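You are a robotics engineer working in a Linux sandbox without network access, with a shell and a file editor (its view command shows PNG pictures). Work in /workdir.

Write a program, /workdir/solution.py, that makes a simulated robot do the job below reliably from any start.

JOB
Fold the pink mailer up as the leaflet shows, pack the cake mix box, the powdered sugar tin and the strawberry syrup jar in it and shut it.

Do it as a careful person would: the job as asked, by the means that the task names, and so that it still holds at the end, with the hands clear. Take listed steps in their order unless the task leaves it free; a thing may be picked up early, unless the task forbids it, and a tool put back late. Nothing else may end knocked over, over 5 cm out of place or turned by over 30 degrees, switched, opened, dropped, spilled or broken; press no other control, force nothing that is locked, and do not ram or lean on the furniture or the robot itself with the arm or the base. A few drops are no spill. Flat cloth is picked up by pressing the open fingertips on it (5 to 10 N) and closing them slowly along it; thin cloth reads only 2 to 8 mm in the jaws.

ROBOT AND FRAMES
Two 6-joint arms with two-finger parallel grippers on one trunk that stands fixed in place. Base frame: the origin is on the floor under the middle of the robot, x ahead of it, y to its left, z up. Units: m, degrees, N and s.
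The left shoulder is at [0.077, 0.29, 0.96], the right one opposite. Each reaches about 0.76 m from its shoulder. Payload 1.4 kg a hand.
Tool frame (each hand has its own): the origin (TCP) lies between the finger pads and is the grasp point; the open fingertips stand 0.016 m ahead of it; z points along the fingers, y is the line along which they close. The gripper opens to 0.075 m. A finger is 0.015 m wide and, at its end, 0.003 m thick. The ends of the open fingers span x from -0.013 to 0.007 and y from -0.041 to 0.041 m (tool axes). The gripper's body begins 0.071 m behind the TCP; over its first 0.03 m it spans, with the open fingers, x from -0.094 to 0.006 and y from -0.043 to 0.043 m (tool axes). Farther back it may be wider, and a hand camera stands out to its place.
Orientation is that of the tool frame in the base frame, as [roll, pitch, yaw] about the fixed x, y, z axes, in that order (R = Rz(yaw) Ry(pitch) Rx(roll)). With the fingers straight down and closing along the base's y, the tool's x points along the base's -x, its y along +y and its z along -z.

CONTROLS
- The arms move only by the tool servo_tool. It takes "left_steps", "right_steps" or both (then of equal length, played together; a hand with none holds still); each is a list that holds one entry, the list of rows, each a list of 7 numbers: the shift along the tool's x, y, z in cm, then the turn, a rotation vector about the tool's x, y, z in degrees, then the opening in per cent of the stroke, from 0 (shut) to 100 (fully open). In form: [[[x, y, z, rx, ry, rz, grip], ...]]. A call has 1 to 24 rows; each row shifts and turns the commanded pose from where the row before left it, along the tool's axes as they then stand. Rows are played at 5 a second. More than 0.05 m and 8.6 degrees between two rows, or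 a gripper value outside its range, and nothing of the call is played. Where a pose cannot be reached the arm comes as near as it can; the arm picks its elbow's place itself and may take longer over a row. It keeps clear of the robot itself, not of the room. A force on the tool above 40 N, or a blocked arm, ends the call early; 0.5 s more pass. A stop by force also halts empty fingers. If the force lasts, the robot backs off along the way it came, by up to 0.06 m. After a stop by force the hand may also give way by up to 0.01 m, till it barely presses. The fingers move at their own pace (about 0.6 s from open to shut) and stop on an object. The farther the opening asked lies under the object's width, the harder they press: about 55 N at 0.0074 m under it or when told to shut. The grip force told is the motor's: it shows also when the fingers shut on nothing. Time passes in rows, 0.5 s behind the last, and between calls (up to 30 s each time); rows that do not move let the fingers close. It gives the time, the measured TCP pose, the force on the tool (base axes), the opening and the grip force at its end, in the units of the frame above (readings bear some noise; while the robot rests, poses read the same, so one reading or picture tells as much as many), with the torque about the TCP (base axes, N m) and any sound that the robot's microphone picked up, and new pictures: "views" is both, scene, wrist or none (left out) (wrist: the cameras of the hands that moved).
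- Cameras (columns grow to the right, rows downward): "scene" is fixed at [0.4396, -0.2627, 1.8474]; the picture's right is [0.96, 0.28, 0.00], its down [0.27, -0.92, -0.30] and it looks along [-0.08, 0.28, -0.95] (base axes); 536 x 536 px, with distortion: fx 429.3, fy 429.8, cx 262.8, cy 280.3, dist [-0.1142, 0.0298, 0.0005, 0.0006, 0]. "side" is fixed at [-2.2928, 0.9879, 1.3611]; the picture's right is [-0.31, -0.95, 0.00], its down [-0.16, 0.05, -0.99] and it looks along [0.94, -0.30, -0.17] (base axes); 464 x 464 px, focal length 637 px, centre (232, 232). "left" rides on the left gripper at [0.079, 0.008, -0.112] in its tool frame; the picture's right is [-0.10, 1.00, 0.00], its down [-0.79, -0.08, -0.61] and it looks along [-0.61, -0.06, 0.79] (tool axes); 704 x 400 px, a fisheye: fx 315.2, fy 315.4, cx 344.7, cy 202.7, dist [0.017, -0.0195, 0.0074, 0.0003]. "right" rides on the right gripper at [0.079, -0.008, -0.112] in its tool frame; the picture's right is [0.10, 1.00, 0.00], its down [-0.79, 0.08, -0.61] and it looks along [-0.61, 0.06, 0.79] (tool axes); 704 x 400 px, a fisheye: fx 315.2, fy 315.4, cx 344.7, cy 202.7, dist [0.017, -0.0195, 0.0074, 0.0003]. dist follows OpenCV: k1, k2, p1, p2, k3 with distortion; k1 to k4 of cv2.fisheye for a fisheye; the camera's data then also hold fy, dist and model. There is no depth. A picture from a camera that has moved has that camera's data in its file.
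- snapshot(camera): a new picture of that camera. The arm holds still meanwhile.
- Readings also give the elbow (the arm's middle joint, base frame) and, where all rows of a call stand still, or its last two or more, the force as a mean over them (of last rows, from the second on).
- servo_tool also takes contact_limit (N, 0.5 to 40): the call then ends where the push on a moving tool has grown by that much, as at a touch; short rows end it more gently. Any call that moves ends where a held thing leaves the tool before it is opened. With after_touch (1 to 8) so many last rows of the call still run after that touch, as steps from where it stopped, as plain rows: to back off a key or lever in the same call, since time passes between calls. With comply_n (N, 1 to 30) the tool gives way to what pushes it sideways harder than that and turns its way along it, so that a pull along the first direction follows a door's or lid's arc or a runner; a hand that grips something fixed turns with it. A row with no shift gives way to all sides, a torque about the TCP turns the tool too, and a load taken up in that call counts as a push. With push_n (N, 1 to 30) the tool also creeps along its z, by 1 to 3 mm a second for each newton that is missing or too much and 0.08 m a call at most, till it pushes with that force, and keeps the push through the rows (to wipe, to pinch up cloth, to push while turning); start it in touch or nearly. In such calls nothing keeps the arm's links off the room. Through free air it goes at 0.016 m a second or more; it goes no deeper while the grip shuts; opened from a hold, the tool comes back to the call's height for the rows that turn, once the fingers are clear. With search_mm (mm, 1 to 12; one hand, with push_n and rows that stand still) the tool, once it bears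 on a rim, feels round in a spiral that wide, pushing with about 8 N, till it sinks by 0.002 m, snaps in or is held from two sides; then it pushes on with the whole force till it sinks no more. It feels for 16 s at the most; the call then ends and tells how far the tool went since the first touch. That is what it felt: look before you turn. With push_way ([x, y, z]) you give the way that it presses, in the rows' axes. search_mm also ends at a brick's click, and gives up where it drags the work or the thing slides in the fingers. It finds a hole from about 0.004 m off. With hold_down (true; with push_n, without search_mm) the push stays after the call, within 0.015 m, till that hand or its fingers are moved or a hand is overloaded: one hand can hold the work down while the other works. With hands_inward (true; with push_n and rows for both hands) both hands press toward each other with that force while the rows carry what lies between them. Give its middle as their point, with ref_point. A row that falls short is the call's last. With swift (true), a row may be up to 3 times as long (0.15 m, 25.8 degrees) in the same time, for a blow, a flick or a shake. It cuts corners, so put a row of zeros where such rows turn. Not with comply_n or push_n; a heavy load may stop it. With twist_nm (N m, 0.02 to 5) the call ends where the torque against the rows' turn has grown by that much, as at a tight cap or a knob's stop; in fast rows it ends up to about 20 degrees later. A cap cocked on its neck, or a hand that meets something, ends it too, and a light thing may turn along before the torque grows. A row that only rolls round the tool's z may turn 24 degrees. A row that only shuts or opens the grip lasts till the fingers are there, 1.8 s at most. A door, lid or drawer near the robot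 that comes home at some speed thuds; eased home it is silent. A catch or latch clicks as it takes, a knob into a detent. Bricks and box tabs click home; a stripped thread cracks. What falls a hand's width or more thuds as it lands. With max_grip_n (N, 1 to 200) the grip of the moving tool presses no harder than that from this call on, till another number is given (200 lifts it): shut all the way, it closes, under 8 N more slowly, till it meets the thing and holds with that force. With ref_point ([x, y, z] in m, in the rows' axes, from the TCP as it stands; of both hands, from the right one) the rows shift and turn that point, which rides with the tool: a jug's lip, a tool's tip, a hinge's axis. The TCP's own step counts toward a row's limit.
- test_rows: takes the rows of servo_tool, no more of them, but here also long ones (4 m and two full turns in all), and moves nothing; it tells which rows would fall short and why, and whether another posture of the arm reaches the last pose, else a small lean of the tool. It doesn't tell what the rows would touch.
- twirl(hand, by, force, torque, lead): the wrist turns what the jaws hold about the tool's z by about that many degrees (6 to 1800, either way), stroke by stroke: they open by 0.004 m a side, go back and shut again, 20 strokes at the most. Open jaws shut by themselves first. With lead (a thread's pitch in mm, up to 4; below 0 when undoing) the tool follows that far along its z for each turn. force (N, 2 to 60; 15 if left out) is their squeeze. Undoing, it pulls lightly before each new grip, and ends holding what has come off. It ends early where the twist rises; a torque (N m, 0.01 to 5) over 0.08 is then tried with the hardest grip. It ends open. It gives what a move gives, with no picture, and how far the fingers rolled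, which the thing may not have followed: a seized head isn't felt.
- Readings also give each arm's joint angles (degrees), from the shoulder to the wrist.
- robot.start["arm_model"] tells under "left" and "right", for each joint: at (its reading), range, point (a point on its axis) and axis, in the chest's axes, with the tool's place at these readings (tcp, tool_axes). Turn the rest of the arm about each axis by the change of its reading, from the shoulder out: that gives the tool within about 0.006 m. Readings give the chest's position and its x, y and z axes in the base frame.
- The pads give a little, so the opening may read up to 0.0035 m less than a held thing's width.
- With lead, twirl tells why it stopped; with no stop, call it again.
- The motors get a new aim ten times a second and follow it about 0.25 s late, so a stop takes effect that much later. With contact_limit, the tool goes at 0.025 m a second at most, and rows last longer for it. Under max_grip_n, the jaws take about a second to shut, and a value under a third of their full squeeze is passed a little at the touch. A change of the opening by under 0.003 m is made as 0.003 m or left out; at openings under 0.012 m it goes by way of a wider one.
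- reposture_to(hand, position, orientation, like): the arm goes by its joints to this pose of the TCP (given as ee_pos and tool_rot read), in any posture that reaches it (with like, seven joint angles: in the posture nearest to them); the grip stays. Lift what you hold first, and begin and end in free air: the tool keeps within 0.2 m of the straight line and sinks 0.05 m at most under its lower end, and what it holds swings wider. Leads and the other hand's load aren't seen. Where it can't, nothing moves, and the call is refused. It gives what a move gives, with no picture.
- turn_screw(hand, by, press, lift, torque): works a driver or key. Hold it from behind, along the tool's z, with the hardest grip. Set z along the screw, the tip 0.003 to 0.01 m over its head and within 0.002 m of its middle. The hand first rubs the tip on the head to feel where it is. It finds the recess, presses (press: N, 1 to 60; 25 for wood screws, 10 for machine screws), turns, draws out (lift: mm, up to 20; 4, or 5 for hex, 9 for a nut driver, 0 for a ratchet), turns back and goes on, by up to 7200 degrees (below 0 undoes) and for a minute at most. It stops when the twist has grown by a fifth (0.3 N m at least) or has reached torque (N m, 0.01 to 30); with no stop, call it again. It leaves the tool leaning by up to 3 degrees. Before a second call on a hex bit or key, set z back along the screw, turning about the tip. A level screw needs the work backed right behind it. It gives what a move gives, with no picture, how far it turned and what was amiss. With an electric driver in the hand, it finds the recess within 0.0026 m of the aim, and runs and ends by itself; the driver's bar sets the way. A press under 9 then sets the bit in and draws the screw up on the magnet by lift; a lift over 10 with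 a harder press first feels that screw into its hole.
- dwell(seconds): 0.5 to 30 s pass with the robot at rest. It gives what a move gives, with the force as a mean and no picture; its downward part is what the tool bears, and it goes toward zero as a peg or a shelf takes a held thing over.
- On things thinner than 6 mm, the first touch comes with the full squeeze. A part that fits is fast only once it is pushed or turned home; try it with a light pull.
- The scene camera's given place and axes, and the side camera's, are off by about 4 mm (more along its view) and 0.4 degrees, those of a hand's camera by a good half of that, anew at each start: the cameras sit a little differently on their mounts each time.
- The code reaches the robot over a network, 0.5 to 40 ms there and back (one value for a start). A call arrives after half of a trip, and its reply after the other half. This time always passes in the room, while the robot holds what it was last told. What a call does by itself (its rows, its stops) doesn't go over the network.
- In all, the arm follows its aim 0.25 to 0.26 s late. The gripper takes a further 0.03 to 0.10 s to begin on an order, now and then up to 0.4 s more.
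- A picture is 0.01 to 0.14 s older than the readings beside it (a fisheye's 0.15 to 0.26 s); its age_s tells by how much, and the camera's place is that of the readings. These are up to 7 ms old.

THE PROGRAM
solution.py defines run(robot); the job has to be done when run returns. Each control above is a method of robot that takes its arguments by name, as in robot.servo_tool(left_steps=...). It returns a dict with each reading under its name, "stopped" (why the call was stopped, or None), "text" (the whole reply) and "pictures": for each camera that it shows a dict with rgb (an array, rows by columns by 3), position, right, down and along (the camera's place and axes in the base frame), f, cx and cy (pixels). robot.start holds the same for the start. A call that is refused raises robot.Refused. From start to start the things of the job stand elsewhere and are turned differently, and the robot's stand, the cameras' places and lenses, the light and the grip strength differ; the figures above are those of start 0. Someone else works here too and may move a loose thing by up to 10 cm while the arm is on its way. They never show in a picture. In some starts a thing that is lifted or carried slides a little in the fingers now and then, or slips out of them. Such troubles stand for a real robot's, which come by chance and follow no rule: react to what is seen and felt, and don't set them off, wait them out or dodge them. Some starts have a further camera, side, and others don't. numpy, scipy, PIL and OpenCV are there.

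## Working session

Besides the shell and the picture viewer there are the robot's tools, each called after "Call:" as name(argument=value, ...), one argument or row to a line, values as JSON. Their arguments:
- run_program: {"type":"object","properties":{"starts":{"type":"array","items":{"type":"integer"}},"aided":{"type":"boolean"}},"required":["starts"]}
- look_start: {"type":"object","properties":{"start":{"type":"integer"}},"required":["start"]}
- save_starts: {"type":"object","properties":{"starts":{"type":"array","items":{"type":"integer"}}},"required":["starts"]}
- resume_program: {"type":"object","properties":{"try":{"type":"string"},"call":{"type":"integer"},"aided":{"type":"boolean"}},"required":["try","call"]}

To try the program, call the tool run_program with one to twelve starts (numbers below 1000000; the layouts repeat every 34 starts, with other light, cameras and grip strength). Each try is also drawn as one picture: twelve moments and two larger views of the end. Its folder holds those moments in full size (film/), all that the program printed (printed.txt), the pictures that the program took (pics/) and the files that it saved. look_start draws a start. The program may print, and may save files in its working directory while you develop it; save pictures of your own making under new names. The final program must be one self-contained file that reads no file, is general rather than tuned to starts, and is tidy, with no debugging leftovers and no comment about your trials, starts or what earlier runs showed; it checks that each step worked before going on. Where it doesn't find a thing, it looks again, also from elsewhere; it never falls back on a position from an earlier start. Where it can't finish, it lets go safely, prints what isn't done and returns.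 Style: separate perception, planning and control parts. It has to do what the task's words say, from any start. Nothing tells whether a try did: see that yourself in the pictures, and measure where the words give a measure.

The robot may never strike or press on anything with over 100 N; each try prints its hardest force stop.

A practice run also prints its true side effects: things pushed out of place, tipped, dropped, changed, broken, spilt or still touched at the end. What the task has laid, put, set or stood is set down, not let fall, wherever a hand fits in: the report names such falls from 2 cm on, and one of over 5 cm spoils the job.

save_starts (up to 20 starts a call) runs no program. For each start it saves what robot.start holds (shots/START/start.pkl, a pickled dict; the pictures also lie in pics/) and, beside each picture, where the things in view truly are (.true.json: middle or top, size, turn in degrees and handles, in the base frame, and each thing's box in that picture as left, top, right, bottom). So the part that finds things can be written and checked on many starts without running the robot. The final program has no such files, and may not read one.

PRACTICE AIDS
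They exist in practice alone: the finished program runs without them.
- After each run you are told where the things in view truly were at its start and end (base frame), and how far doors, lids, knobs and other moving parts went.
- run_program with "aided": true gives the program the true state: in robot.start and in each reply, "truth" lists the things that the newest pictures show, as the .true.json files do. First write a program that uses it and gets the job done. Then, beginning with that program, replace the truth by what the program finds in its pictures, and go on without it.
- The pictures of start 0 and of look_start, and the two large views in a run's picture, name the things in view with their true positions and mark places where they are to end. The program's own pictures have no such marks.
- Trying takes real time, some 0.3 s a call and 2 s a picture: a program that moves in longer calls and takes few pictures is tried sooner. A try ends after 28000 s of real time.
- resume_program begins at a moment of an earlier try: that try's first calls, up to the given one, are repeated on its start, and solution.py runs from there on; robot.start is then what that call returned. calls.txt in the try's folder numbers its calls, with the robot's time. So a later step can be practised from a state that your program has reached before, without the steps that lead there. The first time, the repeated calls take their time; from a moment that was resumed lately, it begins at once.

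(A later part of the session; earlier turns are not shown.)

```bash
cd /workdir; cat src/g_steps.py
```

```text
# ---------------------------------------------------------------------------------------------
# Planning: the moves of each step
# ---------------------------------------------------------------------------------------------

CREASE_MOMENT = {'front': 300, 'back ear': 90, 'inner': 170}     # N mm
WALL_LEAN = 34


def kind(name):
    return name if isinstance(name, str) else name[0]


def pinch_lift_ways(mailer, name, along, camera, lean, top):
    """Open jaws across a flat panel: hover, set down, and roll about the inner tip to `top` degrees."""
    E, length = mailer.crease(name), PANELS[name].length
    inner = -1 if camera == 0 else 1
    width = min(OPEN, length + 11)
    touch = (name,)
    down = way(E, (along, width - length - 7, CARD + 6 * abs(sin(lean))), camera, (lean, -2), width, inner, touch=touch)
    pivot = E @ shift(along, width - length - 7, CARD)
    rolled = [replace(down, pose=pivot @ frame(rx(-a)) @ inverse(pivot) @ down.pose, angles={name: a}) for a in (0, top / 2, top)]
    return [down.moved(E, z=45), down] + [w.pressing(E, (0, 0, -n)) for w, n in zip(rolled, (20, 20, 14))]


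def pinch_lift_options(mailer, name, places, tops):
    return [(0.004 * abs(lean) + 0.015 * (tops[0] - top) + 0.02 * k, hand, pinch_lift_ways(mailer, name, along, camera, lean, top), top)
            for hand, camera, lean, top, (k, along) in product(HANDS, (0, 180), (0, 15, -15, 30, -30), tops, enumerate(places))]


def scoop_ways(mailer, name, along, camera, lean, last):
    """The inner face of one finger comes down outside a lifted panel's edge and folds it to `last` degrees."""
    E, length, first = mailer.crease(name), PANELS[name].length, mailer.angle(name)
    outer = 1 if camera == 0 else -1
    force = CREASE_MOMENT[kind(name)] / length
    ways = []
    for a in np.linspace(first, last, 9):
        radius = length - np.interp(a, [10, 60, 90], [1, 10, 15])
        behind = a - np.interp(a, [10, 25, 60, 90], [5, 10, 4, 1.5])
        w = way(E, (along, -radius * cos(behind), CARD / 2 + radius * sin(behind)), camera,
                (lean, -np.interp(a, [10, 60, 120, 160], [15, 15, 5, 0])), np.interp(a, [10, 60, 90], [45, 35, 24]),
                outer, angles={name: a}, touch=(name,))
        inward, onward = np.interp(a, [10, 50, 80], [1.2, .8, 0]) * force, (a > first) * np.interp(a, [130, 150], [0.9, 2 if name == 'front' else 1]) * force
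        ways.append(w.pressing(E, (0, inward * cos(a) + onward * sin(a), onward * cos(a) - inward * sin(a))))
    return [ways[0].moved(E, y=-13, z=50), ways[0].moved(E, y=-13)] + ways


def hold_options(mailer, hand, places, states, press):
    """Shut fingertips that press on the card at one of the places while the creases pass through `states`."""
    options = []
    toward = np.degrees(np.arctan2(*apply(inverse(mailer.pose), MOUNT[hand])[1::-1]))
    leans = [(0, 0)] + list(product((22, 40), (0, 35, -35, 70, -70, 105, -105)))
    for (k, place), (tilt, side), camera in product(enumerate(places), leans, (0, 50, -50, 95, -95)):
        if tilt > 30 and abs(wrap(side - camera)) > 125:
            continue
        lean = tilt * cos(toward + side), tilt * sin(toward + side)
        down = way(mailer.pose, (*place, CARD + 4 * sin(tilt)), toward + camera, lean, touch=('base',))
        options.append((0.004 * tilt + 0.05 * k, hand, [down.moved(mailer.pose, z=45), down.pressing(mailer.pose, (0, 0, -press))] +
                        [replace(down, angles=s) for s in states]))
    return options


def scoop_plan(planner, name, places, last, holds, press):
    mailer = planner.mailer
    states = [{name: a} for a in (mailer.angle(name), 90, 120, last)]
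    workers = [(0.004 * abs(lean) + 0.02 * k, hand, scoop_ways(mailer, name, along, camera, lean, last), (along, camera, lean))
               for hand, camera, lean, (k, along) in product(HANDS, (0, 180), (0, 15, -15, 30, -30), enumerate(places))]
    helpers = {hand: hold_options(mailer, hand, holds, states, press) for hand in HANDS}
    return planner.best_pair(workers, helpers)


def touching(w, mailer, name, force=0.0):
    """The waypoint, shifted till its fingers just touch a panel's outer face, and pushing on it."""
    F = mailer.bent(w.angles).frames()[name]
    outline = np.array(PANELS[name].outline, np.float32)
    points = apply(inverse(F) @ w.pose, hand_points(w.width)[:2 * len(FINGER)])
    near = points[np.abs(points[:, 2]) < 45]
    beyond = np.array([-cv2.pointPolygonTest(outline, (float(x), float(y)), True) for x, y, _ in near])
    depth = (near[:, 2] - 1.2 * np.maximum(beyond, 0) ** 1.5).max()
    return w.moved(F, z=-depth).pressing(F, (0, 0, force))


def clamp_options(mailer, name, angle, places, states, height=45):
    """Jaws that come down astride a standing wall and hold it at `angle`."""
    W = mailer.crease(name) @ about(rx(90 - angle), (0, 0, CARD / 2))
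    options = {hand: [] for hand in HANDS}
    for hand, camera, lean, (k, along) in product(HANDS, (0, 180), (0, 15, -15, 30, -30, 42, -42), enumerate(places)):
        down = way(W, (along, 0, height), camera, (lean, 0), 50, touch=(name,))
        shut = [replace(down, width=CARD, angles={name: angle, **s}) for s in states]
        options[hand].append((0.004 * abs(lean) + 0.04 * k, hand, [down.moved(W, z=60), down] + shut))
    return options


def front_ear_ways(mailer, side, wall, camera, swing, lean, last):
    """Shut fingers that sweep a front ear round, from behind its outer face."""
    name, M = ('front ear', side), mailer.pose
    ways = []
    for a in np.linspace(mailer.angle(name) - 8, last, 9):
        angles = {'front': wall, name: a}
        point = apply(inverse(M) @ mailer.bent(angles).frames()[name], (side * 151, -110, 0))
        w = way(M, point, 90 + side * (camera + swing * (a / last - 0.5)), (side * lean[0], lean[1]), angles=angles, touch=(name,))
        ways.append(touching(w, mailer, name, 2.0 * (a > mailer.angle(name))))
    return [ways[0].moved(M, y=-14, z=55), ways[0].moved(M, y=-14)] + ways + [ways[5].moved(M, z=55)]


def front_ear_plan(planner, side, wall, last):
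    mailer = planner.mailer
    workers = [(0.004 * np.hypot(*lean) + 0.001 * abs(camera - 90), hand, front_ear_ways(mailer, side, wall, camera, swing, lean, last))
               for camera, swing, lean in product((90, 120, 150, 180, 210), (0, 60), [(0, 0), (15, 0), (28, 0), (15, -15), (15, 15)])
               for hand in HANDS]
    states = [{('front ear', side): a} for a in (0, last)]
    return planner.best_pair(workers, clamp_options(mailer, 'front', wall, [-side * x for x in (45, 25, 65)], states))


def crank_ways(mailer, side, spot, lean, stroke, back, splay, stop=92):
    """Jaws that take a standing back ear at `spot`. They first turn with it, so that the back wall rises
    by `stroke`, and then press it down to its stop while it pivots between them and the hand leans
    `back`. The ear is splayed, to keep the fingers off the front ear. Gives the waypoints of both parts."""
    name, M, first = ('back ear', side), mailer.pose, mailer.angle('back')
    ear = mailer.bent({name: 90}).frames()[name]
    point = apply(inverse(M) @ ear, (side * spot[0], spot[1], CARD / 2))
    start = way(M, point, -90, (0, lean), CARD, angles={name: 90, 'back': first}, touch=(name,))
    pad = np.array([-4, 0, 8])

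    def turned(wall, out, slip=0.0):
        angles = {name: 90 - out, 'back': wall}
        pose = mailer.bent(angles).frames()[name] @ inverse(ear) @ start.pose @ about(ry(slip), pad)
        return replace(start, pose=pose, angles=angles)

    rise = []
    for t in np.linspace(0, 1, 5):
        w = turned(first + t * stroke, t * splay)
        rise.append(w.pressing(M, (0, 0, -6 * (t > 0)), apply(inverse(w.pose) @ M, (side * 90, 5, 0))))
    rest = stop - first - stroke
    press = [turned(stop - rest + t * rest, splay, t * rest + t * t * back).pressing(M, (0, -2, -11), pad) for t in np.linspace(0, 1, 5)]
    opened = replace(start, width=40)
    return [opened.moved(M, y=-25, z=45), opened] + rise, press


def crank_options(mailer, hand, side):
    options = []
    for lean, end, back, splay in product(range(-6, 25, 3), (48, 45, 42), (0, 4, 8), (18, 23)):
        rise, press = crank_ways(mailer, side, (149, 101), lean, lean + end, back, splay)
        options.append((0.03 * max(60 - lean - end, 0) + 0.005 * (back + splay - 18), hand, rise + press, len(rise)))
    return options


def roll_ways(mailer, side, along, camera, lean, tilt, radius=26):
    """Shut fingers lift a side by its edge. Then the jaws part, and the inner finger rolls it over the
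    ears, close to the rim so that the rim takes its share of the bend, and closes it against the outer one."""
    outer, rim, inner = ('outer', side), ('rim', side), ('inner', side)
    E, start = mailer.crease(outer), mailer.angle(inner) + mailer.angle(rim)
    touch = (outer, rim, inner)
    finger = -1 if camera == 0 else 1

    def state(wall, top):
        share = np.interp(top - start, [0, 24, 100, 170], [0, 12, 80, 85])
        return {outer: wall, rim: share, inner: top - share}

    def spot(angles, r):
        return apply(inverse(E) @ mailer.bent(angles).frames()[inner], (side * (188 + r), side * along, 0))

    lift = []
    for wall, top, width in [(0, start, 0), (5, start + 10, 0), (20, start + 20, 0), (38, start + 22, 10), (55, start + 22, 30)]:
        angles = state(wall, top)
        edge = spot(angles, 71)
        w = way(E, (*edge[:2], max(edge[2] - 14, 3)), camera, (lean, -tilt), width, finger, angles=angles, touch=touch)
        lift.append(w.pressing(E, np.array([0, 1.4, 1.3 * cos(wall + 20)]) * (wall > 0)))
    for wall, top, r, back, force in [(72, start + 18, 50, 24, (1, 0)), (86, start + 18, radius, 16, (1.8, -1)),
                                      (90, start + 35, radius, 10, (3.8, -3)), (90, 75, radius, 4, (2.5, -4.5)),
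                                      (90, 95, radius, 0, (1.2, -5))]:
        angles = state(wall, top)
        w = way(E, spot(angles, r), camera, (lean, -back), 52, finger, angles=angles, touch=touch)
        lift.append(touching(w, mailer, inner).pressing(E, (0, *force)))
    close = []
    for t, (top, r, slack, down) in zip(np.linspace(0, 1, 5), [(115, 0, 10, 5), (135, 2, 7, 5), (148, 8, 4, 4), (156, 20, 3, 2), (160, 33, 3, 1)]):
        angles = state(90, top)
        point = spot(angles, radius + r) * (1 - t, 1, 1) + (t * side * 10, 0, 0)
        w = way(E, point, camera, (lean + t * (-side * WALL_LEAN - lean), 0), point[1] + 1.5 + slack, finger, angles=angles,
                touch=touch + (('front ear', side), ('back ear', side)))
        close.append(w.pressing(E, (0, 0, -down)))
    return [lift[0].moved(E, y=-14, z=50), lift[0].moved(E, y=-14)] + lift, close + [astride(mailer, side, 18, 12), astride(mailer, side, 10, 12, 20)]


def astride(mailer, side, height, width, press=0):
    """Jaws on both faces of a rolled side, leaning clear of the lid; from low enough, the palm bears on the rim."""
    angles = {('outer', side): 90, ('rim', side): 90, ('inner', side): 90}
    w = way(mailer.pose, (side * 104.5, 10, height), -90, (0, -WALL_LEAN), width, angles=angles,
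            touch=(*angles, ('front ear', side), ('back ear', side), 'palm'))
    return w.pressing(mailer.pose, (0, 0, -press), np.array([6., 0, -71])) if press else w


def roll_options(mailer, side, hand):
    options = []
    for along, lean, tilt in product((0, -12), (18, 25, 32), (35, 28)):
        lift, close = roll_ways(mailer, side, side * along, 90 + side * 90, -side * lean, tilt)
        options.append((0.004 * abs(lean - 25) + 0.01 * (35 - tilt) - 0.004 * along, hand, lift + close, len(lift)))
    return options


def drag_plan(planner, target, press):
    """Both hands press on the base and slide the mailer to the target pose."""
    mailer = planner.mailer
    motions = [blend(mailer.pose, target, t) @ inverse(mailer.pose) for t in np.linspace(0, 1, 5)]
    options = {}
    for hand, side in zip(HANDS, (-1, 1)):
        options[hand] = []
        for cost, _, (over, down) in hold_options(mailer, hand, [(side * 70, 0), (side * 45, 0), (side * 60, -30)], [], press):
            ways = [replace(down, pose=m @ down.pose, carry=m) for m in motions]
            options[hand].append((cost, hand, [over] + ways + [ways[-1].moved(target, z=45)]))
    first = []
    for _ in range(4):
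        option = planner.best([o for o in options['right'] if all(o is not f for f in first)])[0]
        first += [option] if option else []
    return planner.best_pair(first, options)
```

```bash
cd /workdir; cat src/h_job.py; cat dev/lab.py; cat solution.py; cat tools/log
```

```text
# ---------------------------------------------------------------------------------------------
# The steps of the job
# ---------------------------------------------------------------------------------------------

class Job:
    def __init__(self, rig):
        self.rig, self.arms, self.move = rig, rig.arms, rig.move
        self.planner = Planner(rig.arms)

    @property
    def mailer(self):
        return self.planner.mailer

    def note(self, *_):
        pass

    def go(self, goals, **options):
        self.move(self.planner.route(goals), step=40, **options)

    def alone(self, hand, ways):
        """Goes to the first of the waypoints, with the other hand out of the way of them all."""
        other = self.arms[OTHER[hand]]
        stances = self.planner.rate(hand, ways)[1]
        goals = {hand: ways[0]}
        if arms_gap(stances, [Stance(other, other.goal)]) < 3:
            goals[other.hand] = PARKED[other.hand]
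        self.go(goals)

    def pinch_lift(self, name, places, tops=(50, 40, 32), press=18, squeeze=12):
        """Takes a flat panel from crease to edge and tips it up, so that its edge stays off the table."""
        option, value = self.planner.best(pinch_lift_options(self.mailer, name, places, tops))
        if not option:
            raise Trouble(f'no hand reaches the {name}')
        _, hand, ways, top = option
        arm, down, E = self.arms[hand], ways[1], self.mailer.crease(name)
        self.note('pinch %s %.2f top %d' % (name, value, top), down)
        self.alone(hand, ways)
        self.move({hand: [down.moved(E, z=9)]})
        self.rig.settle([hand])
        self.note('above', E, hand)
        inner = np.sign(down.at[1])
        self.move({hand: [down, down.pressing(E, (0, 0, -0.6 * press), tip(8 * inner)),
                          down.pressing(E, (0, 0, -press), tip(inner * down.width / 3))]}, step=6)
        self.note('down', E, hand)
        held = self.rig.grip(hand, 0, squeeze)
        at = tip(inner * held / 2)
        place = apply(inverse(E) @ arm.pose(), at)
        self.note('shut %s' % place, E, hand)
        pivot = E @ shift(place[0], place[1], CARD)

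        def rolled(angle, force):
            pose = pivot @ frame(rx(-angle)) @ inverse(pivot) @ down.pose
            return Way(pose).pressing(E, (0, 0, -force), tip(inner * (held / 2 + 8)))

        self.move({hand: [rolled(a, np.interp(a, [20, 60], [press, 0.6 * press])) for a in np.linspace(5, top, 4)]}, step=14, hold=2)
        self.note('top', E, hand)
        kept = arm.width > PANELS[name].length - 14
        self.move({hand: [rolled(0.45 * top, 0.5 * press), rolled(0.4 * top, 0)]}, step=20)
        self.rig.grip(hand, min(OPEN, held + 8), hold=0)
        self.move({hand: [replace(rolled(0.3 * top, 0), width=min(OPEN, held + 8)).moved(E, z=60)]}, step=20)
        self.mailer.angles[name] = 0.57 * (top - 12) * kept
        return kept

    def scoop(self, name, places, last, holds, press):
        """Folds a lifted panel well past upright while the other hand holds the blank down."""
        options, value = scoop_plan(self.planner, name, places, last, holds, press)
        if not options:
            raise Trouble(f'the hands do not reach the {name}')
        (_, hand, ways, _), (_, other, holding) = options
        E = self.mailer.crease(name)
        self.note('scoop %s %.2f' % (name, value), ways[2], holding[1])
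        self.go({hand: ways[0], other: holding[0]})
        hold = holding[2]
        self.move({hand: [ways[1].moved(E, z=8)], other: [hold.moved(E, z=9)]})
        self.rig.settle([hand], 2)
        self.note('above', E, hand, other)
        self.move({hand: [ways[1]], other: [hold, hold.pressing(E, (0, 0, -press))]}, step=8)
        self.move({hand: [ways[1].moved(E, y=7), ways[2]]}, step=8)
        self.note('touch', E, hand, other)

        def against(w):
            return replace(hold, force=np.r_[-0.6 * w.force[:2], -press])

        for part in (ways[3:6], ways[6:]):
            self.move({hand: part, other: [against(w) for w in part]}, step=12, hold=4 * (part[-1] is ways[-1]), views='scene')
            self.note('fold', E, hand, other)
        back = [w.moved(E) for w in ways[:1:-1] if w.angles[name] > 0.42 * last]
        self.move({hand: back + [back[-1].moved(E, y=-8, z=50)], other: [hold.pressing(E, (0, 0, -8))]}, step=25)
        self.move({other: [hold, holding[0]]}, step=20)
        self.mailer.angles[name] = 0.59 * (last - 12)

    def front_ear(self, side, wall=86, last=160):
        options, value = front_ear_plan(self.planner, side, wall, last)
        if not options:
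            raise Trouble('the hands do not reach a front ear')
        (_, hand, ways), (_, other, holding) = options
        M = self.mailer.pose
        self.note('front ear %d %.2f' % (side, value), ways[2], ways[-2], holding[1])
        self.go({hand: ways[0], other: holding[0]})
        self.move({hand: [ways[1]], other: [holding[1]]})
        self.rig.settle([other], 2)
        self.rig.grip(other, 0, 30)
        self.move({other: [replace(holding[1], width=0).pressing(M, (0, 0, -6))]})
        self.note('clamped', M, hand, other)
        for part in (ways[2:7], ways[7:-1]):
            self.move({hand: part}, step=15, hold=4 * (part[-1] is ways[-2]), views='scene')
            self.note('sweep', M, hand, other)
        self.move({hand: [w.moved(M) for w in ways[-3:-7:-1]] + [ways[-6].moved(M, z=55)]}, step=25)
        self.move({other: [replace(holding[1], width=0)]})
        self.rig.grip(other, 50)
        self.move({other: [holding[0]]}, step=20)
        self.mailer.angles['front ear', side] = 0.59 * (last - 12)

    def crank(self, side, squeeze=9):
        hand = HANDS[side > 0]
        option, value = self.planner.best(crank_options(self.mailer, hand, side), floor=-1)
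        if not option:
            raise Trouble('the hand does not reach a back ear')
        _, _, ways, count = option
        M, arm = self.mailer.pose, self.arms[hand]
        self.note('crank %d %.2f' % (side, value), ways[2], ways[count - 1], ways[-1])
        self.alone(hand, ways)
        self.move({hand: [ways[1]]})
        self.rig.settle([hand], 2)
        self.rig.grip(hand, 0, hold=1)
        self.note('gripped', M, hand)
        shut = [replace(w, width=0) for w in ways]
        self.move({hand: shut[2:count]}, step=14, views='scene')
        self.note('cranked', M, hand)
        drift = shift(*(apply(arm.pose(), tip()) - apply(arm.goal.pose, tip()))[:2])
        self.mailer.pose = M = drift @ M
        shut = [replace(w, pose=drift @ w.pose) for w in shut]
        self.move({hand: [shut[count].pressing(M, (0, -1, -6))]}, views='scene')
        self.note('pressed', M, hand)
        self.rig.grip(hand, 0, squeeze, hold=2)
        for w in shut[count + 1:]:
            self.move({hand: [w]}, step=5, hold=2, views='scene')
            self.note('pin', M, hand)
        self.move({hand: [shut[-1]]}, hold=3, views='scene')
        self.note('stop', M, hand)
        self.rig.grip(hand, 0, hold=2)
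        self.mailer.angles.update(ways[-1].angles)
        self.tilt_back(hand, 86)
        return hand

    def tilt_back(self, hand, angle):
        """Turns the hand that holds a back ear till the back wall stands at this angle."""
        arm, M = self.arms[hand], self.mailer.pose
        pose = M @ about(rx(angle - self.mailer.angle('back')), (0, 66.5, CARD / 2)) @ inverse(M) @ arm.pose()
        self.move({hand: [Way(pose).pressing(M, (0, 0, -8), apply(inverse(pose) @ M, (apply(inverse(M), pose[:3, 3])[0], 25, 0)))]}, step=6, views='scene')
        self.mailer.angles['back'] = angle
        self.note('tilted', M, hand)

    def roll(self, side, holder):
        hand = OTHER[holder]
        option, value = self.planner.best([o for o in roll_options(self.mailer, side) if o[1] == hand],
                                          [Stance(self.arms[holder], self.arms[holder].goal)])
        if not option:
            raise Trouble('the hands do not reach a side')
        _, _, ways, count = option
        M = self.mailer.pose
        self.note('roll %d %.2f' % (side, value), ways[2], ways[-1])
        self.go({hand: ways[0]})
        self.move({hand: [ways[1]]})
        self.rig.settle([hand], 2)
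        hold = self.arms[holder].goal
        hold = replace(hold, at=hold.at + hold.pose[:3, :3].T @ M[:3, 1] * 20)
        for part in [ways[2:7], ways[7:8]] + [[w] for w in ways[8:]]:
            self.move({hand: part, holder: [replace(hold, force=np.r_[-0.5 * w.force[:2], -15]) for w in part]}, step=8, views='scene', max_grip_n=200)
            self.note('roll', M, hand, holder)
        self.rig.grip(hand, 0, hold=2)
        self.note('shut', M, hand, holder)

    def drag(self, target, press=9):
        options, value = drag_plan(self.planner, target, press)
        if not options:
            raise Trouble('the hands do not reach the base')
        paths, M = {hand: ways for _, hand, ways in options}, self.mailer.pose
        self.note('drag %.2f' % value, *[ways[1] for ways in paths.values()])
        self.go({hand: ways[0] for hand, ways in paths.items()})
        self.move({hand: [ways[1].moved(M, z=8), ways[1].moved(M), ways[1]] for hand, ways in paths.items()}, step=10)
        for hand, ways in paths.items():
            along = ways[-2].pose[:3, 3] - ways[1].pose[:3, 3]
            pull = 0.3 * press * along / max(np.linalg.norm(along), 10)
            paths[hand] = [replace(w, force=w.force + pull) for w in ways[2:-1]] + [ways[-2], ways[-2].moved(M), ways[-1]]
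        self.move(paths, step=10)
        self.mailer.pose = target
import sys,os,pickle,glob,time,copy,traceback
sys.path[:0]=['/workdir/dev','/workdir/tools']
for f in sorted(glob.glob('/workdir/src/*.py')): exec(compile(open(f).read(),f,'exec'))
from PIL import Image
np.set_printoptions(precision=1,suppress=True,linewidth=190)
TN={'front wall':'front','back wall':'back','lid':'lid','front flap':'flap','flap':'flap','lid flap':'flap','tuck flap':'flap'}
for s_,n_ in((1,'right'),(-1,'left')):
    for a_,b_ in(('front ear',)*2,('back ear',)*2,('outer wall','outer'),('wall top','rim'),('inner wall','inner'),('lid wing','wing'),('wing','wing')): TN[n_+' '+a_]=(b_,s_)
def vec(v): return '('+','.join('%.0f'%x for x in v).replace('-0','0')+')'
def short(n): return n[:2] if isinstance(n,str) else 'lr'[n[1]>0]+'.'+''.join(w[:2] for w in n[0].split())
def true_mailer(things,old=None):
    T={t['name'].replace('pink mailer ',''):t for t in things}; ang=dict(old.angles) if old else {}
    for k,t in T.items():
        if 'now' in t: ang[TN[k]]=t['now']
    A=[];B=[]
    for k,v in{'front wall':(0,-66.5),'back wall':(0,66.5),'right outer wall':(108.2,0),'left outer wall':(-108.2,0),'pink mailer':(0,0)}.items():
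        if k in T: A.append(v); B.append(np.array(T[k].get('pivot',T[k]['centre'])[:2])*1000)
    if len(A)<2: return Mailer(old.pose,ang) if old else None
    A=np.array(A);B=np.array(B);a=A-A.mean(0);b=B-B.mean(0)
    th=np.degrees(np.arctan2((a[:,0]*b[:,1]-a[:,1]*b[:,0]).sum(),(a*b).sum()))
    return Mailer(frame(rz(th),[*(B.mean(0)-rz(th)[:2,:2]@A.mean(0)),740]),ang)
def describe(m): return 'M(%.0f,%.0f,%.1f) '%(*m.pose[:2,3],heading(m.pose))+' '.join('%s=%.0f'%(short(k),v) for k,v in m.angles.items() if abs(v)>1.5)
class Tap:
    """wraps robot: keeps truth, numbers calls, saves pictures with state"""
    def __init__(s,robot): s.r=robot; s.start=robot.start; s.Refused=robot.Refused; s.m=None; s.n=0; s.things={}; s.rig=None; s.note(robot.start)
    def note(s,r):
        s.last=r
        if r.get('truth'):
            s.m=true_mailer(r['truth'],s.m); s.things.update({t['name']:t for t in r['truth']})
    def __getattr__(s,k):
        def f(**a):
            r=getattr(s.r,k)(**a); s.n+=k not in('snapshot','test_rows'); s.note(r) if k!='test_rows' else 0
            if k!='test_rows':
                if r['stopped'] or 'short' in r['text']: print('!!',r['t'],r['stopped'],[l[-110:] for l in r['text'].split('\n') if 'short' in l])
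                for l in r['text'].split('\n'):
                    if any(k in l.lower() for k in('sound','hear','click','thud','microph')): print('    %.1f'%r['t'],l)
            return r
        return f
class LabRig(Rig):
    def _take(s,reply,hands):
        if reply['stopped']: print('   forces at stop',*[vec(reply[h+'_force']) for h in HANDS])
        try: Rig._take(s,reply,hands)
        finally:
            pickle.dump((s.arms,s.robot.m,s.robot.n,getattr(s,'extra',None)),open('st_%.1f.pkl'%reply['t'],'wb'))
class Lab(Job):
    def __init__(s,robot,run=None):
        sys.stdout=sys.stdout if hasattr(type(robot),'mock') else open('log.txt','w',buffering=1); s.robot=Tap(robot); s.rig=LabRig(s.robot)
        if run:
            t=robot.start['t']; f=min(glob.glob('/workdir/runs/%s_*/st_*.pkl'%run),key=lambda f:abs(float(f.split('st_')[-1][:-4])-t))
            s.rig.arms,s.robot.m,s.robot.n,s.rig.extra=pickle.load(open(f,'rb')); print('resume',t,f[-13:])
            if hasattr(type(robot),'mock'): robot.set(s.rig.arms); s.rig.reply=robot.start
            for a in s.rig.arms.values(): a.read(robot.start); a.goal=Way(**a.goal.__dict__)
        Job.__init__(s,s.rig); s.plan=s.planner; s.look()
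    def look(s,names=None):
        if hasattr(type(s.robot.r),'mock') and s.plan.mailer: s.robot.m=s.plan.mailer
        s.robot.snapshot(camera='scene'); s.plan.mailer=s.robot.m.bent({}); d=describe(s.robot.m).split(); print('  look',*[w for w in d if w not in getattr(s,'seen',[])]); s.seen=d; return s.robot.m
    def goto(s,goals,**k): s.move(s.plan.route(goals),step=40,**k)
    def note(s,tag,*a):
        if a and isinstance(a[0],Way): print(tag,' || '.join(show(s.plan,w) for w in a))
        else: s.say(tag,*a)
    def say(s,tag,F=None,*hands):
        if hasattr(type(s.robot.r),'mock'): return
        F=s.plan.mailer.pose if F is None else F; o=''
        for h in hands:
            a=s.arms[h]; o+=' %s%s e%s F%s w%.1f'%(h[0].upper(),vec(apply(inverse(F)@a.pose(),a.goal.at)),vec(-a.miss()@F[:3,:3]),vec(a.force@F[:3,:3]),a.width)
        d=describe(s.robot.m).split(); seen=getattr(s,'seen',[]); s.seen=d
        print('%.1f'%s.rig.reply['t'],tag,o,'|',' '.join(w for w in d if w not in seen))
    def shot(s,name,cams=HANDS):
        for h in cams*(not hasattr(type(s.robot.r),'mock')):
            r=s.robot.snapshot(camera=h); a=s.arms[h]
            pickle.dump((r['pictures'][h],a.pose(),forward(h,a.q),a.errors,a.width,s.robot.m,{k:(b.pose(),b.width,b.q+b.offsets) for k,b in s.arms.items()}),open('shot_%s_%s.pkl'%(name,h),'wb'))
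            Image.fromarray(r['pictures'][h]['rgb']).save('%s_%s.png'%(name,h))
    def calibrate(s):
        import flat,cam
        M=s.robot.m.pose.copy(); Mm=M.copy(); Mm[:3,3]/=1000; views={h:[] for h in HANDS}
        for it,(x,y,z,yaw,pit,rol) in enumerate([(360,160,870,29,0,0),(450,130,830,6,-17,6),(420,200,800,63,-11,-11),(330,130,810,69,-6,17),(300,200,860,6,-29,0),(420,170,850,-17,6,17)]):
            s.goto({h:Way(frame(rz(-k*yaw)@ry(pit)@rx(-k*rol)@DOWN,[x,M[1,3]*.5+k*y,z])) for h,k in zip(HANDS,SIDES)},hold=2,views='wrist')
            for h,a in s.arms.items():
                c=cam.Cam(s.rig.reply['pictures'][h]); X=inverse(read_pose(s.rig.reply,h))@frame(c.R,c.p*1000)
                mount=lambda e:X@frame(turn(e[12:]),e[9:12]); U=a.pose()@mount(a.errors); c.R,c.p=U[:3,:3],U[:3,3]/1000
                T,g,_,_=flat.fit_cam(c,Mm); T[:3,3]*=1000
                if g.sum()>80: views[h].append((a.q-a.slack,T))
                pr=np.r_[[.06]*6,[20]*3,[2]*3,[.25]*3]; k=np.array([0,0,150])
                def f(e):
                    D=[inverse(a.pose_at(q,e)@mount(e))@T for q,T in views[h]]
                    return np.r_[np.ravel([np.r_[apply(d,k)-k,turn_vector(d[:3,:3])/.17] for d in D]),e/pr]
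                o=least_squares(f,a.errors,loss='soft_l1',x_scale=pr); qg=a.joints(a.goal.pose)[0]; a.errors=o.x; a.goal=replace(a.goal,pose=a.pose_at(qg))
                if it==5: print(h,len(views[h]),np.sqrt((o.fun[:-15].reshape(-1,6)**2).mean(0)),np.degrees(o.x[:6]),o.x[6:])
def guarded(f):
    def run(robot):
        try: f(robot)
        except Exception: print(traceback.format_exc()[-700:])
    return run
def fake(x,y,yaw,angles={}):
    arms={}
    for h in HANDS:
        T=PARKED[h].pose; arms[h]=Arm(h,{h+'_tool_rot':Rotation.from_matrix(T[:3,:3]).as_euler('xyz',degrees=True),h+'_ee_pos':T[:3,3]/1000,h+'_force':[0,0,0],h+'_gripper_width':0})
    p=Planner(arms); p.mailer=Mailer(frame(rz(yaw),(x,y,740)),dict(angles)); return p
def show(p,w):
    T=inverse(p.mailer.pose)@w.pose; z=-T[:3,2]; t=np.degrees(np.arccos(z[2])); return '%s cam%.0f lean%s'%(np.round(apply(T,w.at)).astype(int),heading(T),np.round(z[:2]/max(np.hypot(*z[:2]),1e-9)*t).astype(int))
def why(p,hand,ways):
    """worst joint room, plate gap and nearest panel"""
    o=[]
    for i,w in enumerate(ways):
        st=Stance(p.arms[hand],w); q=np.degrees(p.arms[hand].joints(w.pose)[0]); m=p.mailer.bent(w.angles)
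        c=st.clearance(m,p.blocks,w.touch,1); who=''
        if c<12:
            hp=hand_points(w.width); pts=np.vstack([apply(w.pose,hp),st.true[HAND_BALLS:]]); rad=np.r_[np.zeros(len(hp)),RADII[HAND_BALLS:]]; b=(1e9,'')
            for k,(n,F) in enumerate(m.frames().items()):
                l=apply(inverse(F),pts); g=np.hypot((l[:,:2]@EDGES[k][:,:2].T+EDGES[k][:,2]).max(1).clip(0),l[:,2]-1.5)-rad
                if n in w.touch or (w.touch and F[2,2]>.99 and abs(F[2,3]-740)<10): g[:2*len(FINGER)]=1e9
                j=g.argmin(); b=min(b,(g[j],short(n)+':'+(str(hp[j].astype(int).tolist()).replace(' ','') if j<len(hp) else 'B%d'%(j-len(hp)+HAND_BALLS))))
            who='%.0f'%c+(b[1] if b[0]-3<c+.5 else 'table')
        j=np.minimum(q-np.degrees(LOW),np.degrees(HIGH)-q).argmin()
        e=('j%d=%.0f/r%.0f'%(j,q[j],st.room) if st.room<7 else 'plate%.1f'%st.ease() if st.ease()<1 else '')
        if e or who: o.append('%d[%s %s]'%(i,e,who))
    return ' '.join(o)
def why2(p,hand,ways,other):
    b=Stance(p.arms[OTHER[hand]],other); o=[]
    for i,w in enumerate(ways):
        a=Stance(p.arms[hand],w); g=np.minimum(cdist(a.read,b.read),cdist(a.true,b.true))-RADII[:,None]-RADII
        if g.min()<12: o.append('%d[%.0f %d-%d]'%(i,g.min(),*np.unravel_index(g.argmin(),g.shape)))
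    return ' '.join(o)
import sys; sys.path.insert(0,'/workdir/dev')
from lab import *
@guarded
def run(robot):
    j=Lab(robot,'043'); h='right'; a=j.arms[h]; M=j.mailer.pose
    def W(x,z,w,y=10,l=34): return way(M,(x,y,z),-90,(0,-l),w)
    g=j.arms['left'].goal; j.move({'left':[g.pressing(M,(0,0,-8),apply(inverse(g.pose)@M,(-80,40,0)))]})
    corner=np.array([6,0,-71.])
    j.move({h:[W(103,100,34),W(103,18,34)]},step=12,max_grip_n=200); j.rig.settle([h])
    j.move({h:[W(104,18,12)]},hold=3,views='scene'); j.say('w12',M,h)
    x=apply(inverse(M)@a.pose(),tip())[0]
    for z,f in ((13,3),(11,12),(10,20)):
        j.move({h:[W(x,z,12).pressing(M,(0,0,-f),corner)]},step=4,hold=1,views='scene'); j.say('press %d %d'%(z,f),M,h)
    for n in (20,35):
        j.rig.grip(h,0,n,hold=3); j.look(); j.say('grip %d'%n,M,h)
    j.rig.grip(h,13,200,hold=3); j.look(); j.say('open',M,h)
    j.move({h:[W(x,9,13).pressing(M,(0,0,-28),corner)]},step=4,hold=1,views='scene'); j.say('press 28',M,h)
    j.move({h:[W(x,20,22),W(x,100,30)]}); j.look(); j.shot('d',[h])
#!/bin/bash
cat $(ls -d /workdir/runs/* | tail -1)/log.txt
```

```bash
cd /workdir; ls runs | tail -8; ls runs/045_start16 runs/045_start16/pics | head -60; tail -8 runs/045_start16/calls.txt | cut -c1-150; cat runs/045_start16/log.txt; cat tools/dry.py; cat tools/build.py; ls v | tail -20
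```

```text
038_start16
039_start16
040_start16
041_start16
042_start16
043_start16
044_start16
045_start16
runs/045_start16:
calls.txt
d_right.png
film
film.png
log.txt
pics
printed.txt
shot_d_right.pkl
solution.py
st_372.2.pkl
st_375.1.pkl
st_376.7.pkl
st_377.4.pkl
st_378.6.pkl
st_379.9.pkl
st_381.2.pkl
st_383.0.pkl
st_384.4.pkl
st_385.9.pkl
st_387.3.pkl
st_390.9.pkl

runs/045_start16/pics:
266_scene.json
266_scene.png
269_scene.json
269_scene.png
270_scene.json
270_scene.png
271_scene.json
271_scene.png
272_scene.json
272_scene.png
273_scene.json
273_scene.png
275_scene.json
275_scene.png
277_scene.json
277_scene.png
279_scene.json
279_scene.png
280_scene.json
280_scene.png
282_scene.json
282_scene.png
283_right.json
283_right.png
226 384.4 s servo_tool
227 384.4 s snapshot
228 385.9 s servo_tool
229 386.0 s snapshot
230 387.3 s servo_tool
231 390.9 s servo_tool
232 390.9 s snapshot
233 390.9 s snapshot
resume 371.0 /st_371.0.pkl
  look M(424,120,-70.3) fr=86 l.frea=87 ba=86 r.frea=90 r.ou=90 l.baea=60 r.ri=70 r.baea=90 l.in=20 r.in=105
!! 376.7 stopped in row 4 (right hand): the held thing left the tool; the commanded pose is now the measured one []
   forces at stop (0,1,-2) (0,0,1)
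377.4 w12  R(102,11,19) e(-2,1,1) F(-1,3,0) w12.0 | M(439,123,-70.3) r.ri=69 r.in=108
378.6 press 13 3  R(102,-45,82) e(0,1,2) F(1,0,4) w12.0 | M(439,124,-69.8) l.baea=59
379.9 press 11 12  R(101,-46,80) e(-1,0,2) F(1,-1,13) w12.0 | M(439,124,-69.7)
381.2 press 10 20  R(101,-47,77) e(-1,-1,0) F(0,1,22) w12.0 | 
  look r.in=109
383.0 grip 20  R(101,-46,78) e(-1,0,1) F(2,0,21) w10.8 | 
  look M(439,125,-69.7) r.ri=71
384.4 grip 35  R(102,-46,78) e(-1,0,1) F(0,0,20) w8.8 | 
    385.9 heard: click, click
  look M(439,125,-69.5) r.ri=89 r.in=92
385.9 open  R(100,-47,76) e(-2,-1,-1) F(-1,1,18) w12.8 | 
387.3 press 28  R(101,-49,71) e(-1,-2,-5) F(-1,1,26) w12.8 | M(438,125,-69.1) l.baea=58 r.ri=90 r.in=90
  look M(429,126,-73.1) l.baea=62 r.in=89
"""dry run of solution.py on an ideal robot: dry.py TIME_OF_RESUME"""
import sys,os; sys.path[:0]=['/workdir/dev','/workdir']; os.makedirs('/tmp/dry',exist_ok=True); os.chdir('/tmp/dry')
from lab import *
class Mock:
    mock=1
    class Refused(Exception): pass
    def __init__(s): s.T={h:PARKED[h].pose for h in HANDS}; s.w={h:0 for h in HANDS}; s.t=float(sys.argv[1]); s.start=s.r()
    def set(s,arms): s.T={h:a.command for h,a in arms.items()}; s.start=s.r()
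    def r(s):
        r={'t':s.t,'stopped':None,'text':'','pictures':{}}
        for h,T in s.T.items(): r.update({h+'_tool_rot':Rotation.from_matrix(T[:3,:3]).as_euler('xyz',degrees=True),h+'_ee_pos':T[:3,3]/1000,h+'_force':[0,0,0],h+'_gripper_width':s.w[h]})
        return r
    def snapshot(s,**k): return s.r()
    def servo_tool(s,**k):
        for h in HANDS:
            for row in k.get(h+'_steps',[[]])[0]:
                s.T[h]=s.T[h]@frame(turn(row[3:6]),np.array(row[:3])*10); s.w[h]=row[6]*.00075 if row[6] or k.get('max_grip_n',200)>13 else .064
                n=len(k[h+'_steps'][0])
        s.t+=.5+.2*n; return s.r()
Rig.settle=lambda *a,**k:None
import solution; m=Mock(); solution.run(m); print('t',m.t)
import glob,sys
src='\n\n'.join(open(f).read() for f in sorted(glob.glob('/workdir/src/*.py')))
open('/workdir/dev/sol.py','w').write(src)
if len(sys.argv)>1: open('/workdir/solution.py','w').write(src)
a.png
blank.png
leaf.png
m.png
m1.png
m2.png
m3.png
n.png
```

```bash
cd /workdir; cat runs/040_start16/solution.py; cat runs/043_start16/solution.py; cat runs/043_start16/log.txt; cat runs/035*/solution.py
```

```text
import sys; sys.path.insert(0,'/workdir/dev')
from lab import *
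@guarded
def run(robot):
    j=Lab(robot,'036')
    h=j.crank(-1); j.look(); j.roll(1,h); j.shot('c')
import sys; sys.path.insert(0,'/workdir/dev')
from lab import *
@guarded
def run(robot):
    j=Lab(robot,'042'); h='right'; a=j.arms[h]; M=j.mailer.pose
    print(apply(inverse(M)@a.pose(),tip()))
    def W(x,z,w,y=-12,l=18): return way(M,(x,y,z),-90,(0,-l),w)
    j.move({h:[W(95,30,38),W(94,10,40)]},step=8,views='scene',max_grip_n=200); j.say('deep',M,h)
    j.rig.settle([h]); j.say('deep',M,h)
    for w in (30,24,18,12,6,0):
        j.move({h:[W(109-max(w,10)/2,10,w)]},hold=2,views='scene'); j.say('w%d g%.0f'%(w,j.rig.reply.get('right_grip_force',0)),M,h)
    j.shot('c',['right']); j.rig.grip(h,14); j.look();  j.rig.grip(h,36); j.look(); j.move({h:[W(100,100,36)]}); j.look(); j.shot('d')
resume 353.3 /st_353.3.pkl
  look M(421,120,-71.7) fr=86 l.frea=87 ba=86 r.frea=90 r.ou=89 l.baea=61 r.ri=91 r.baea=90 l.in=20 r.in=72
[ 97.9 -18.9  30.5]
355.6 deep  R(91,-11,13) e(-3,1,3) F(1,-1,2) w40.4 | M(426,119,-69.8) fr=86 l.frea=87 ba=86 r.frea=89 r.ou=89 l.baea=59 r.ri=88 r.baea=89 l.in=20 r.in=68
357.9 deep  R(92,-11,10) e(-2,1,0) F(1,-3,2) w40.4 | M(426,119,-69.6) r.frea=90 r.ri=89
359.0 w30 g1  R(94,-12,9) e(0,0,-1) F(1,-3,1) w30.4 | M(425,119,-69.8) r.ri=91 r.baea=90 r.in=72
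360.7 w24 g1  R(98,-10,10) e(1,2,0) F(-2,2,0) w24.0 | M(426,119,-69.4) r.ri=82 r.in=87
361.8 w18 g0  R(101,-9,11) e(1,3,1) F(-1,2,-1) w18.4 | M(426,120,-69.4) r.ou=90 r.ri=70 r.in=106
!! 363.2 stopped in row 3 (right hand): the held thing left the tool; the commanded pose is now the measured one []
   forces at stop (-2,0,4) (0,0,0)
364.0 w12 g4  R(103,-10,11) e(0,2,1) F(-2,3,-1) w11.2 | M(425,120,-69.8) l.baea=60 r.ri=69 r.in=109
365.6 w6 g29  R(103,-12,11) e(-1,0,1) F(-2,3,0) w8.8 | M(424,121,-70.3) r.ri=68 r.in=112
366.8 w0 g57  R(103,-13,10) e(-1,-1,0) F(-3,3,0) w8.4 | M(424,121,-70.5)
  look M(424,120,-70.3) fr=86 l.frea=87 ba=86 r.frea=90 r.ou=90 l.baea=60 r.ri=70 r.baea=90 l.in=20 r.in=106
  look M(424,120,-70.3) fr=86 l.frea=87 ba=86 r.frea=90 r.ou=90 l.baea=60 r.ri=70 r.baea=90 l.in=20 r.in=106
  look M(424,120,-70.3) fr=86 l.frea=87 ba=86 r.frea=90 r.ou=90 l.baea=60 r.ri=70 r.baea=90 l.in=20 r.in=105
import sys; sys.path.insert(0,'/workdir/dev')
from lab import *
@guarded
def run(robot):
    j=Lab(robot,'034'); name='front'; E=j.mailer.crease(name); R=j.arms['right']
    def at(a,along,cam,lean,r=67): return way(E,(along,-r*cos(a)-1.5*sin(a),1.5+r*sin(a)-1.5*cos(a)),cam,(lean,0),angles={name:a},touch=(name,))
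    opts=[(0.004*abs(l),'left',[at(138,x,c,l).moved(E,z=40),at(138,x,c,l),at(160,x,c,l).pressing(E,(0,0,-30))],(x,c,l)) for x in(-40,-60) for c in(0,180,-90,90,-135) for l in(0,-15,-25)]
    o,v=j.planner.best(opts,[Stance(R,R.goal)]); print(v,o[3])
    j.go({'left':o[2][0]}); j.move({'left':[o[2][1].moved(E,z=8)]}); j.rig.settle(['left'])
    for a,f,g in((140,10,13),(145,20,13),(150,30,13),(155,30,22),(160,30,30)):
        w=scoop_ways(j.mailer,name,60,0,30,a)[-1]
        j.move({'left':[at(a,*o[3]).pressing(E,(0,0,-f))],'right':[w.pressing(E,(0,0,-g))]},step=8,hold=2,views='scene'); j.note('crush %d'%f,E,'left','right')
    j.move({'left':[at(140,*o[3]),o[2][0]],'right':[scoop_ways(j.mailer,name,60,0,30,137)[-1]]}); j.go({'left':PARKED['left']})
    ways=scoop_ways(j.mailer.bent({name:75}),name,60,0,30,137)
    back=[replace(w.moved(E),width=45) for w in ways[:1:-1]]
    j.move({'right':back+[back[-1].moved(E,y=-8,z=50)]},step=20); j.look()
```

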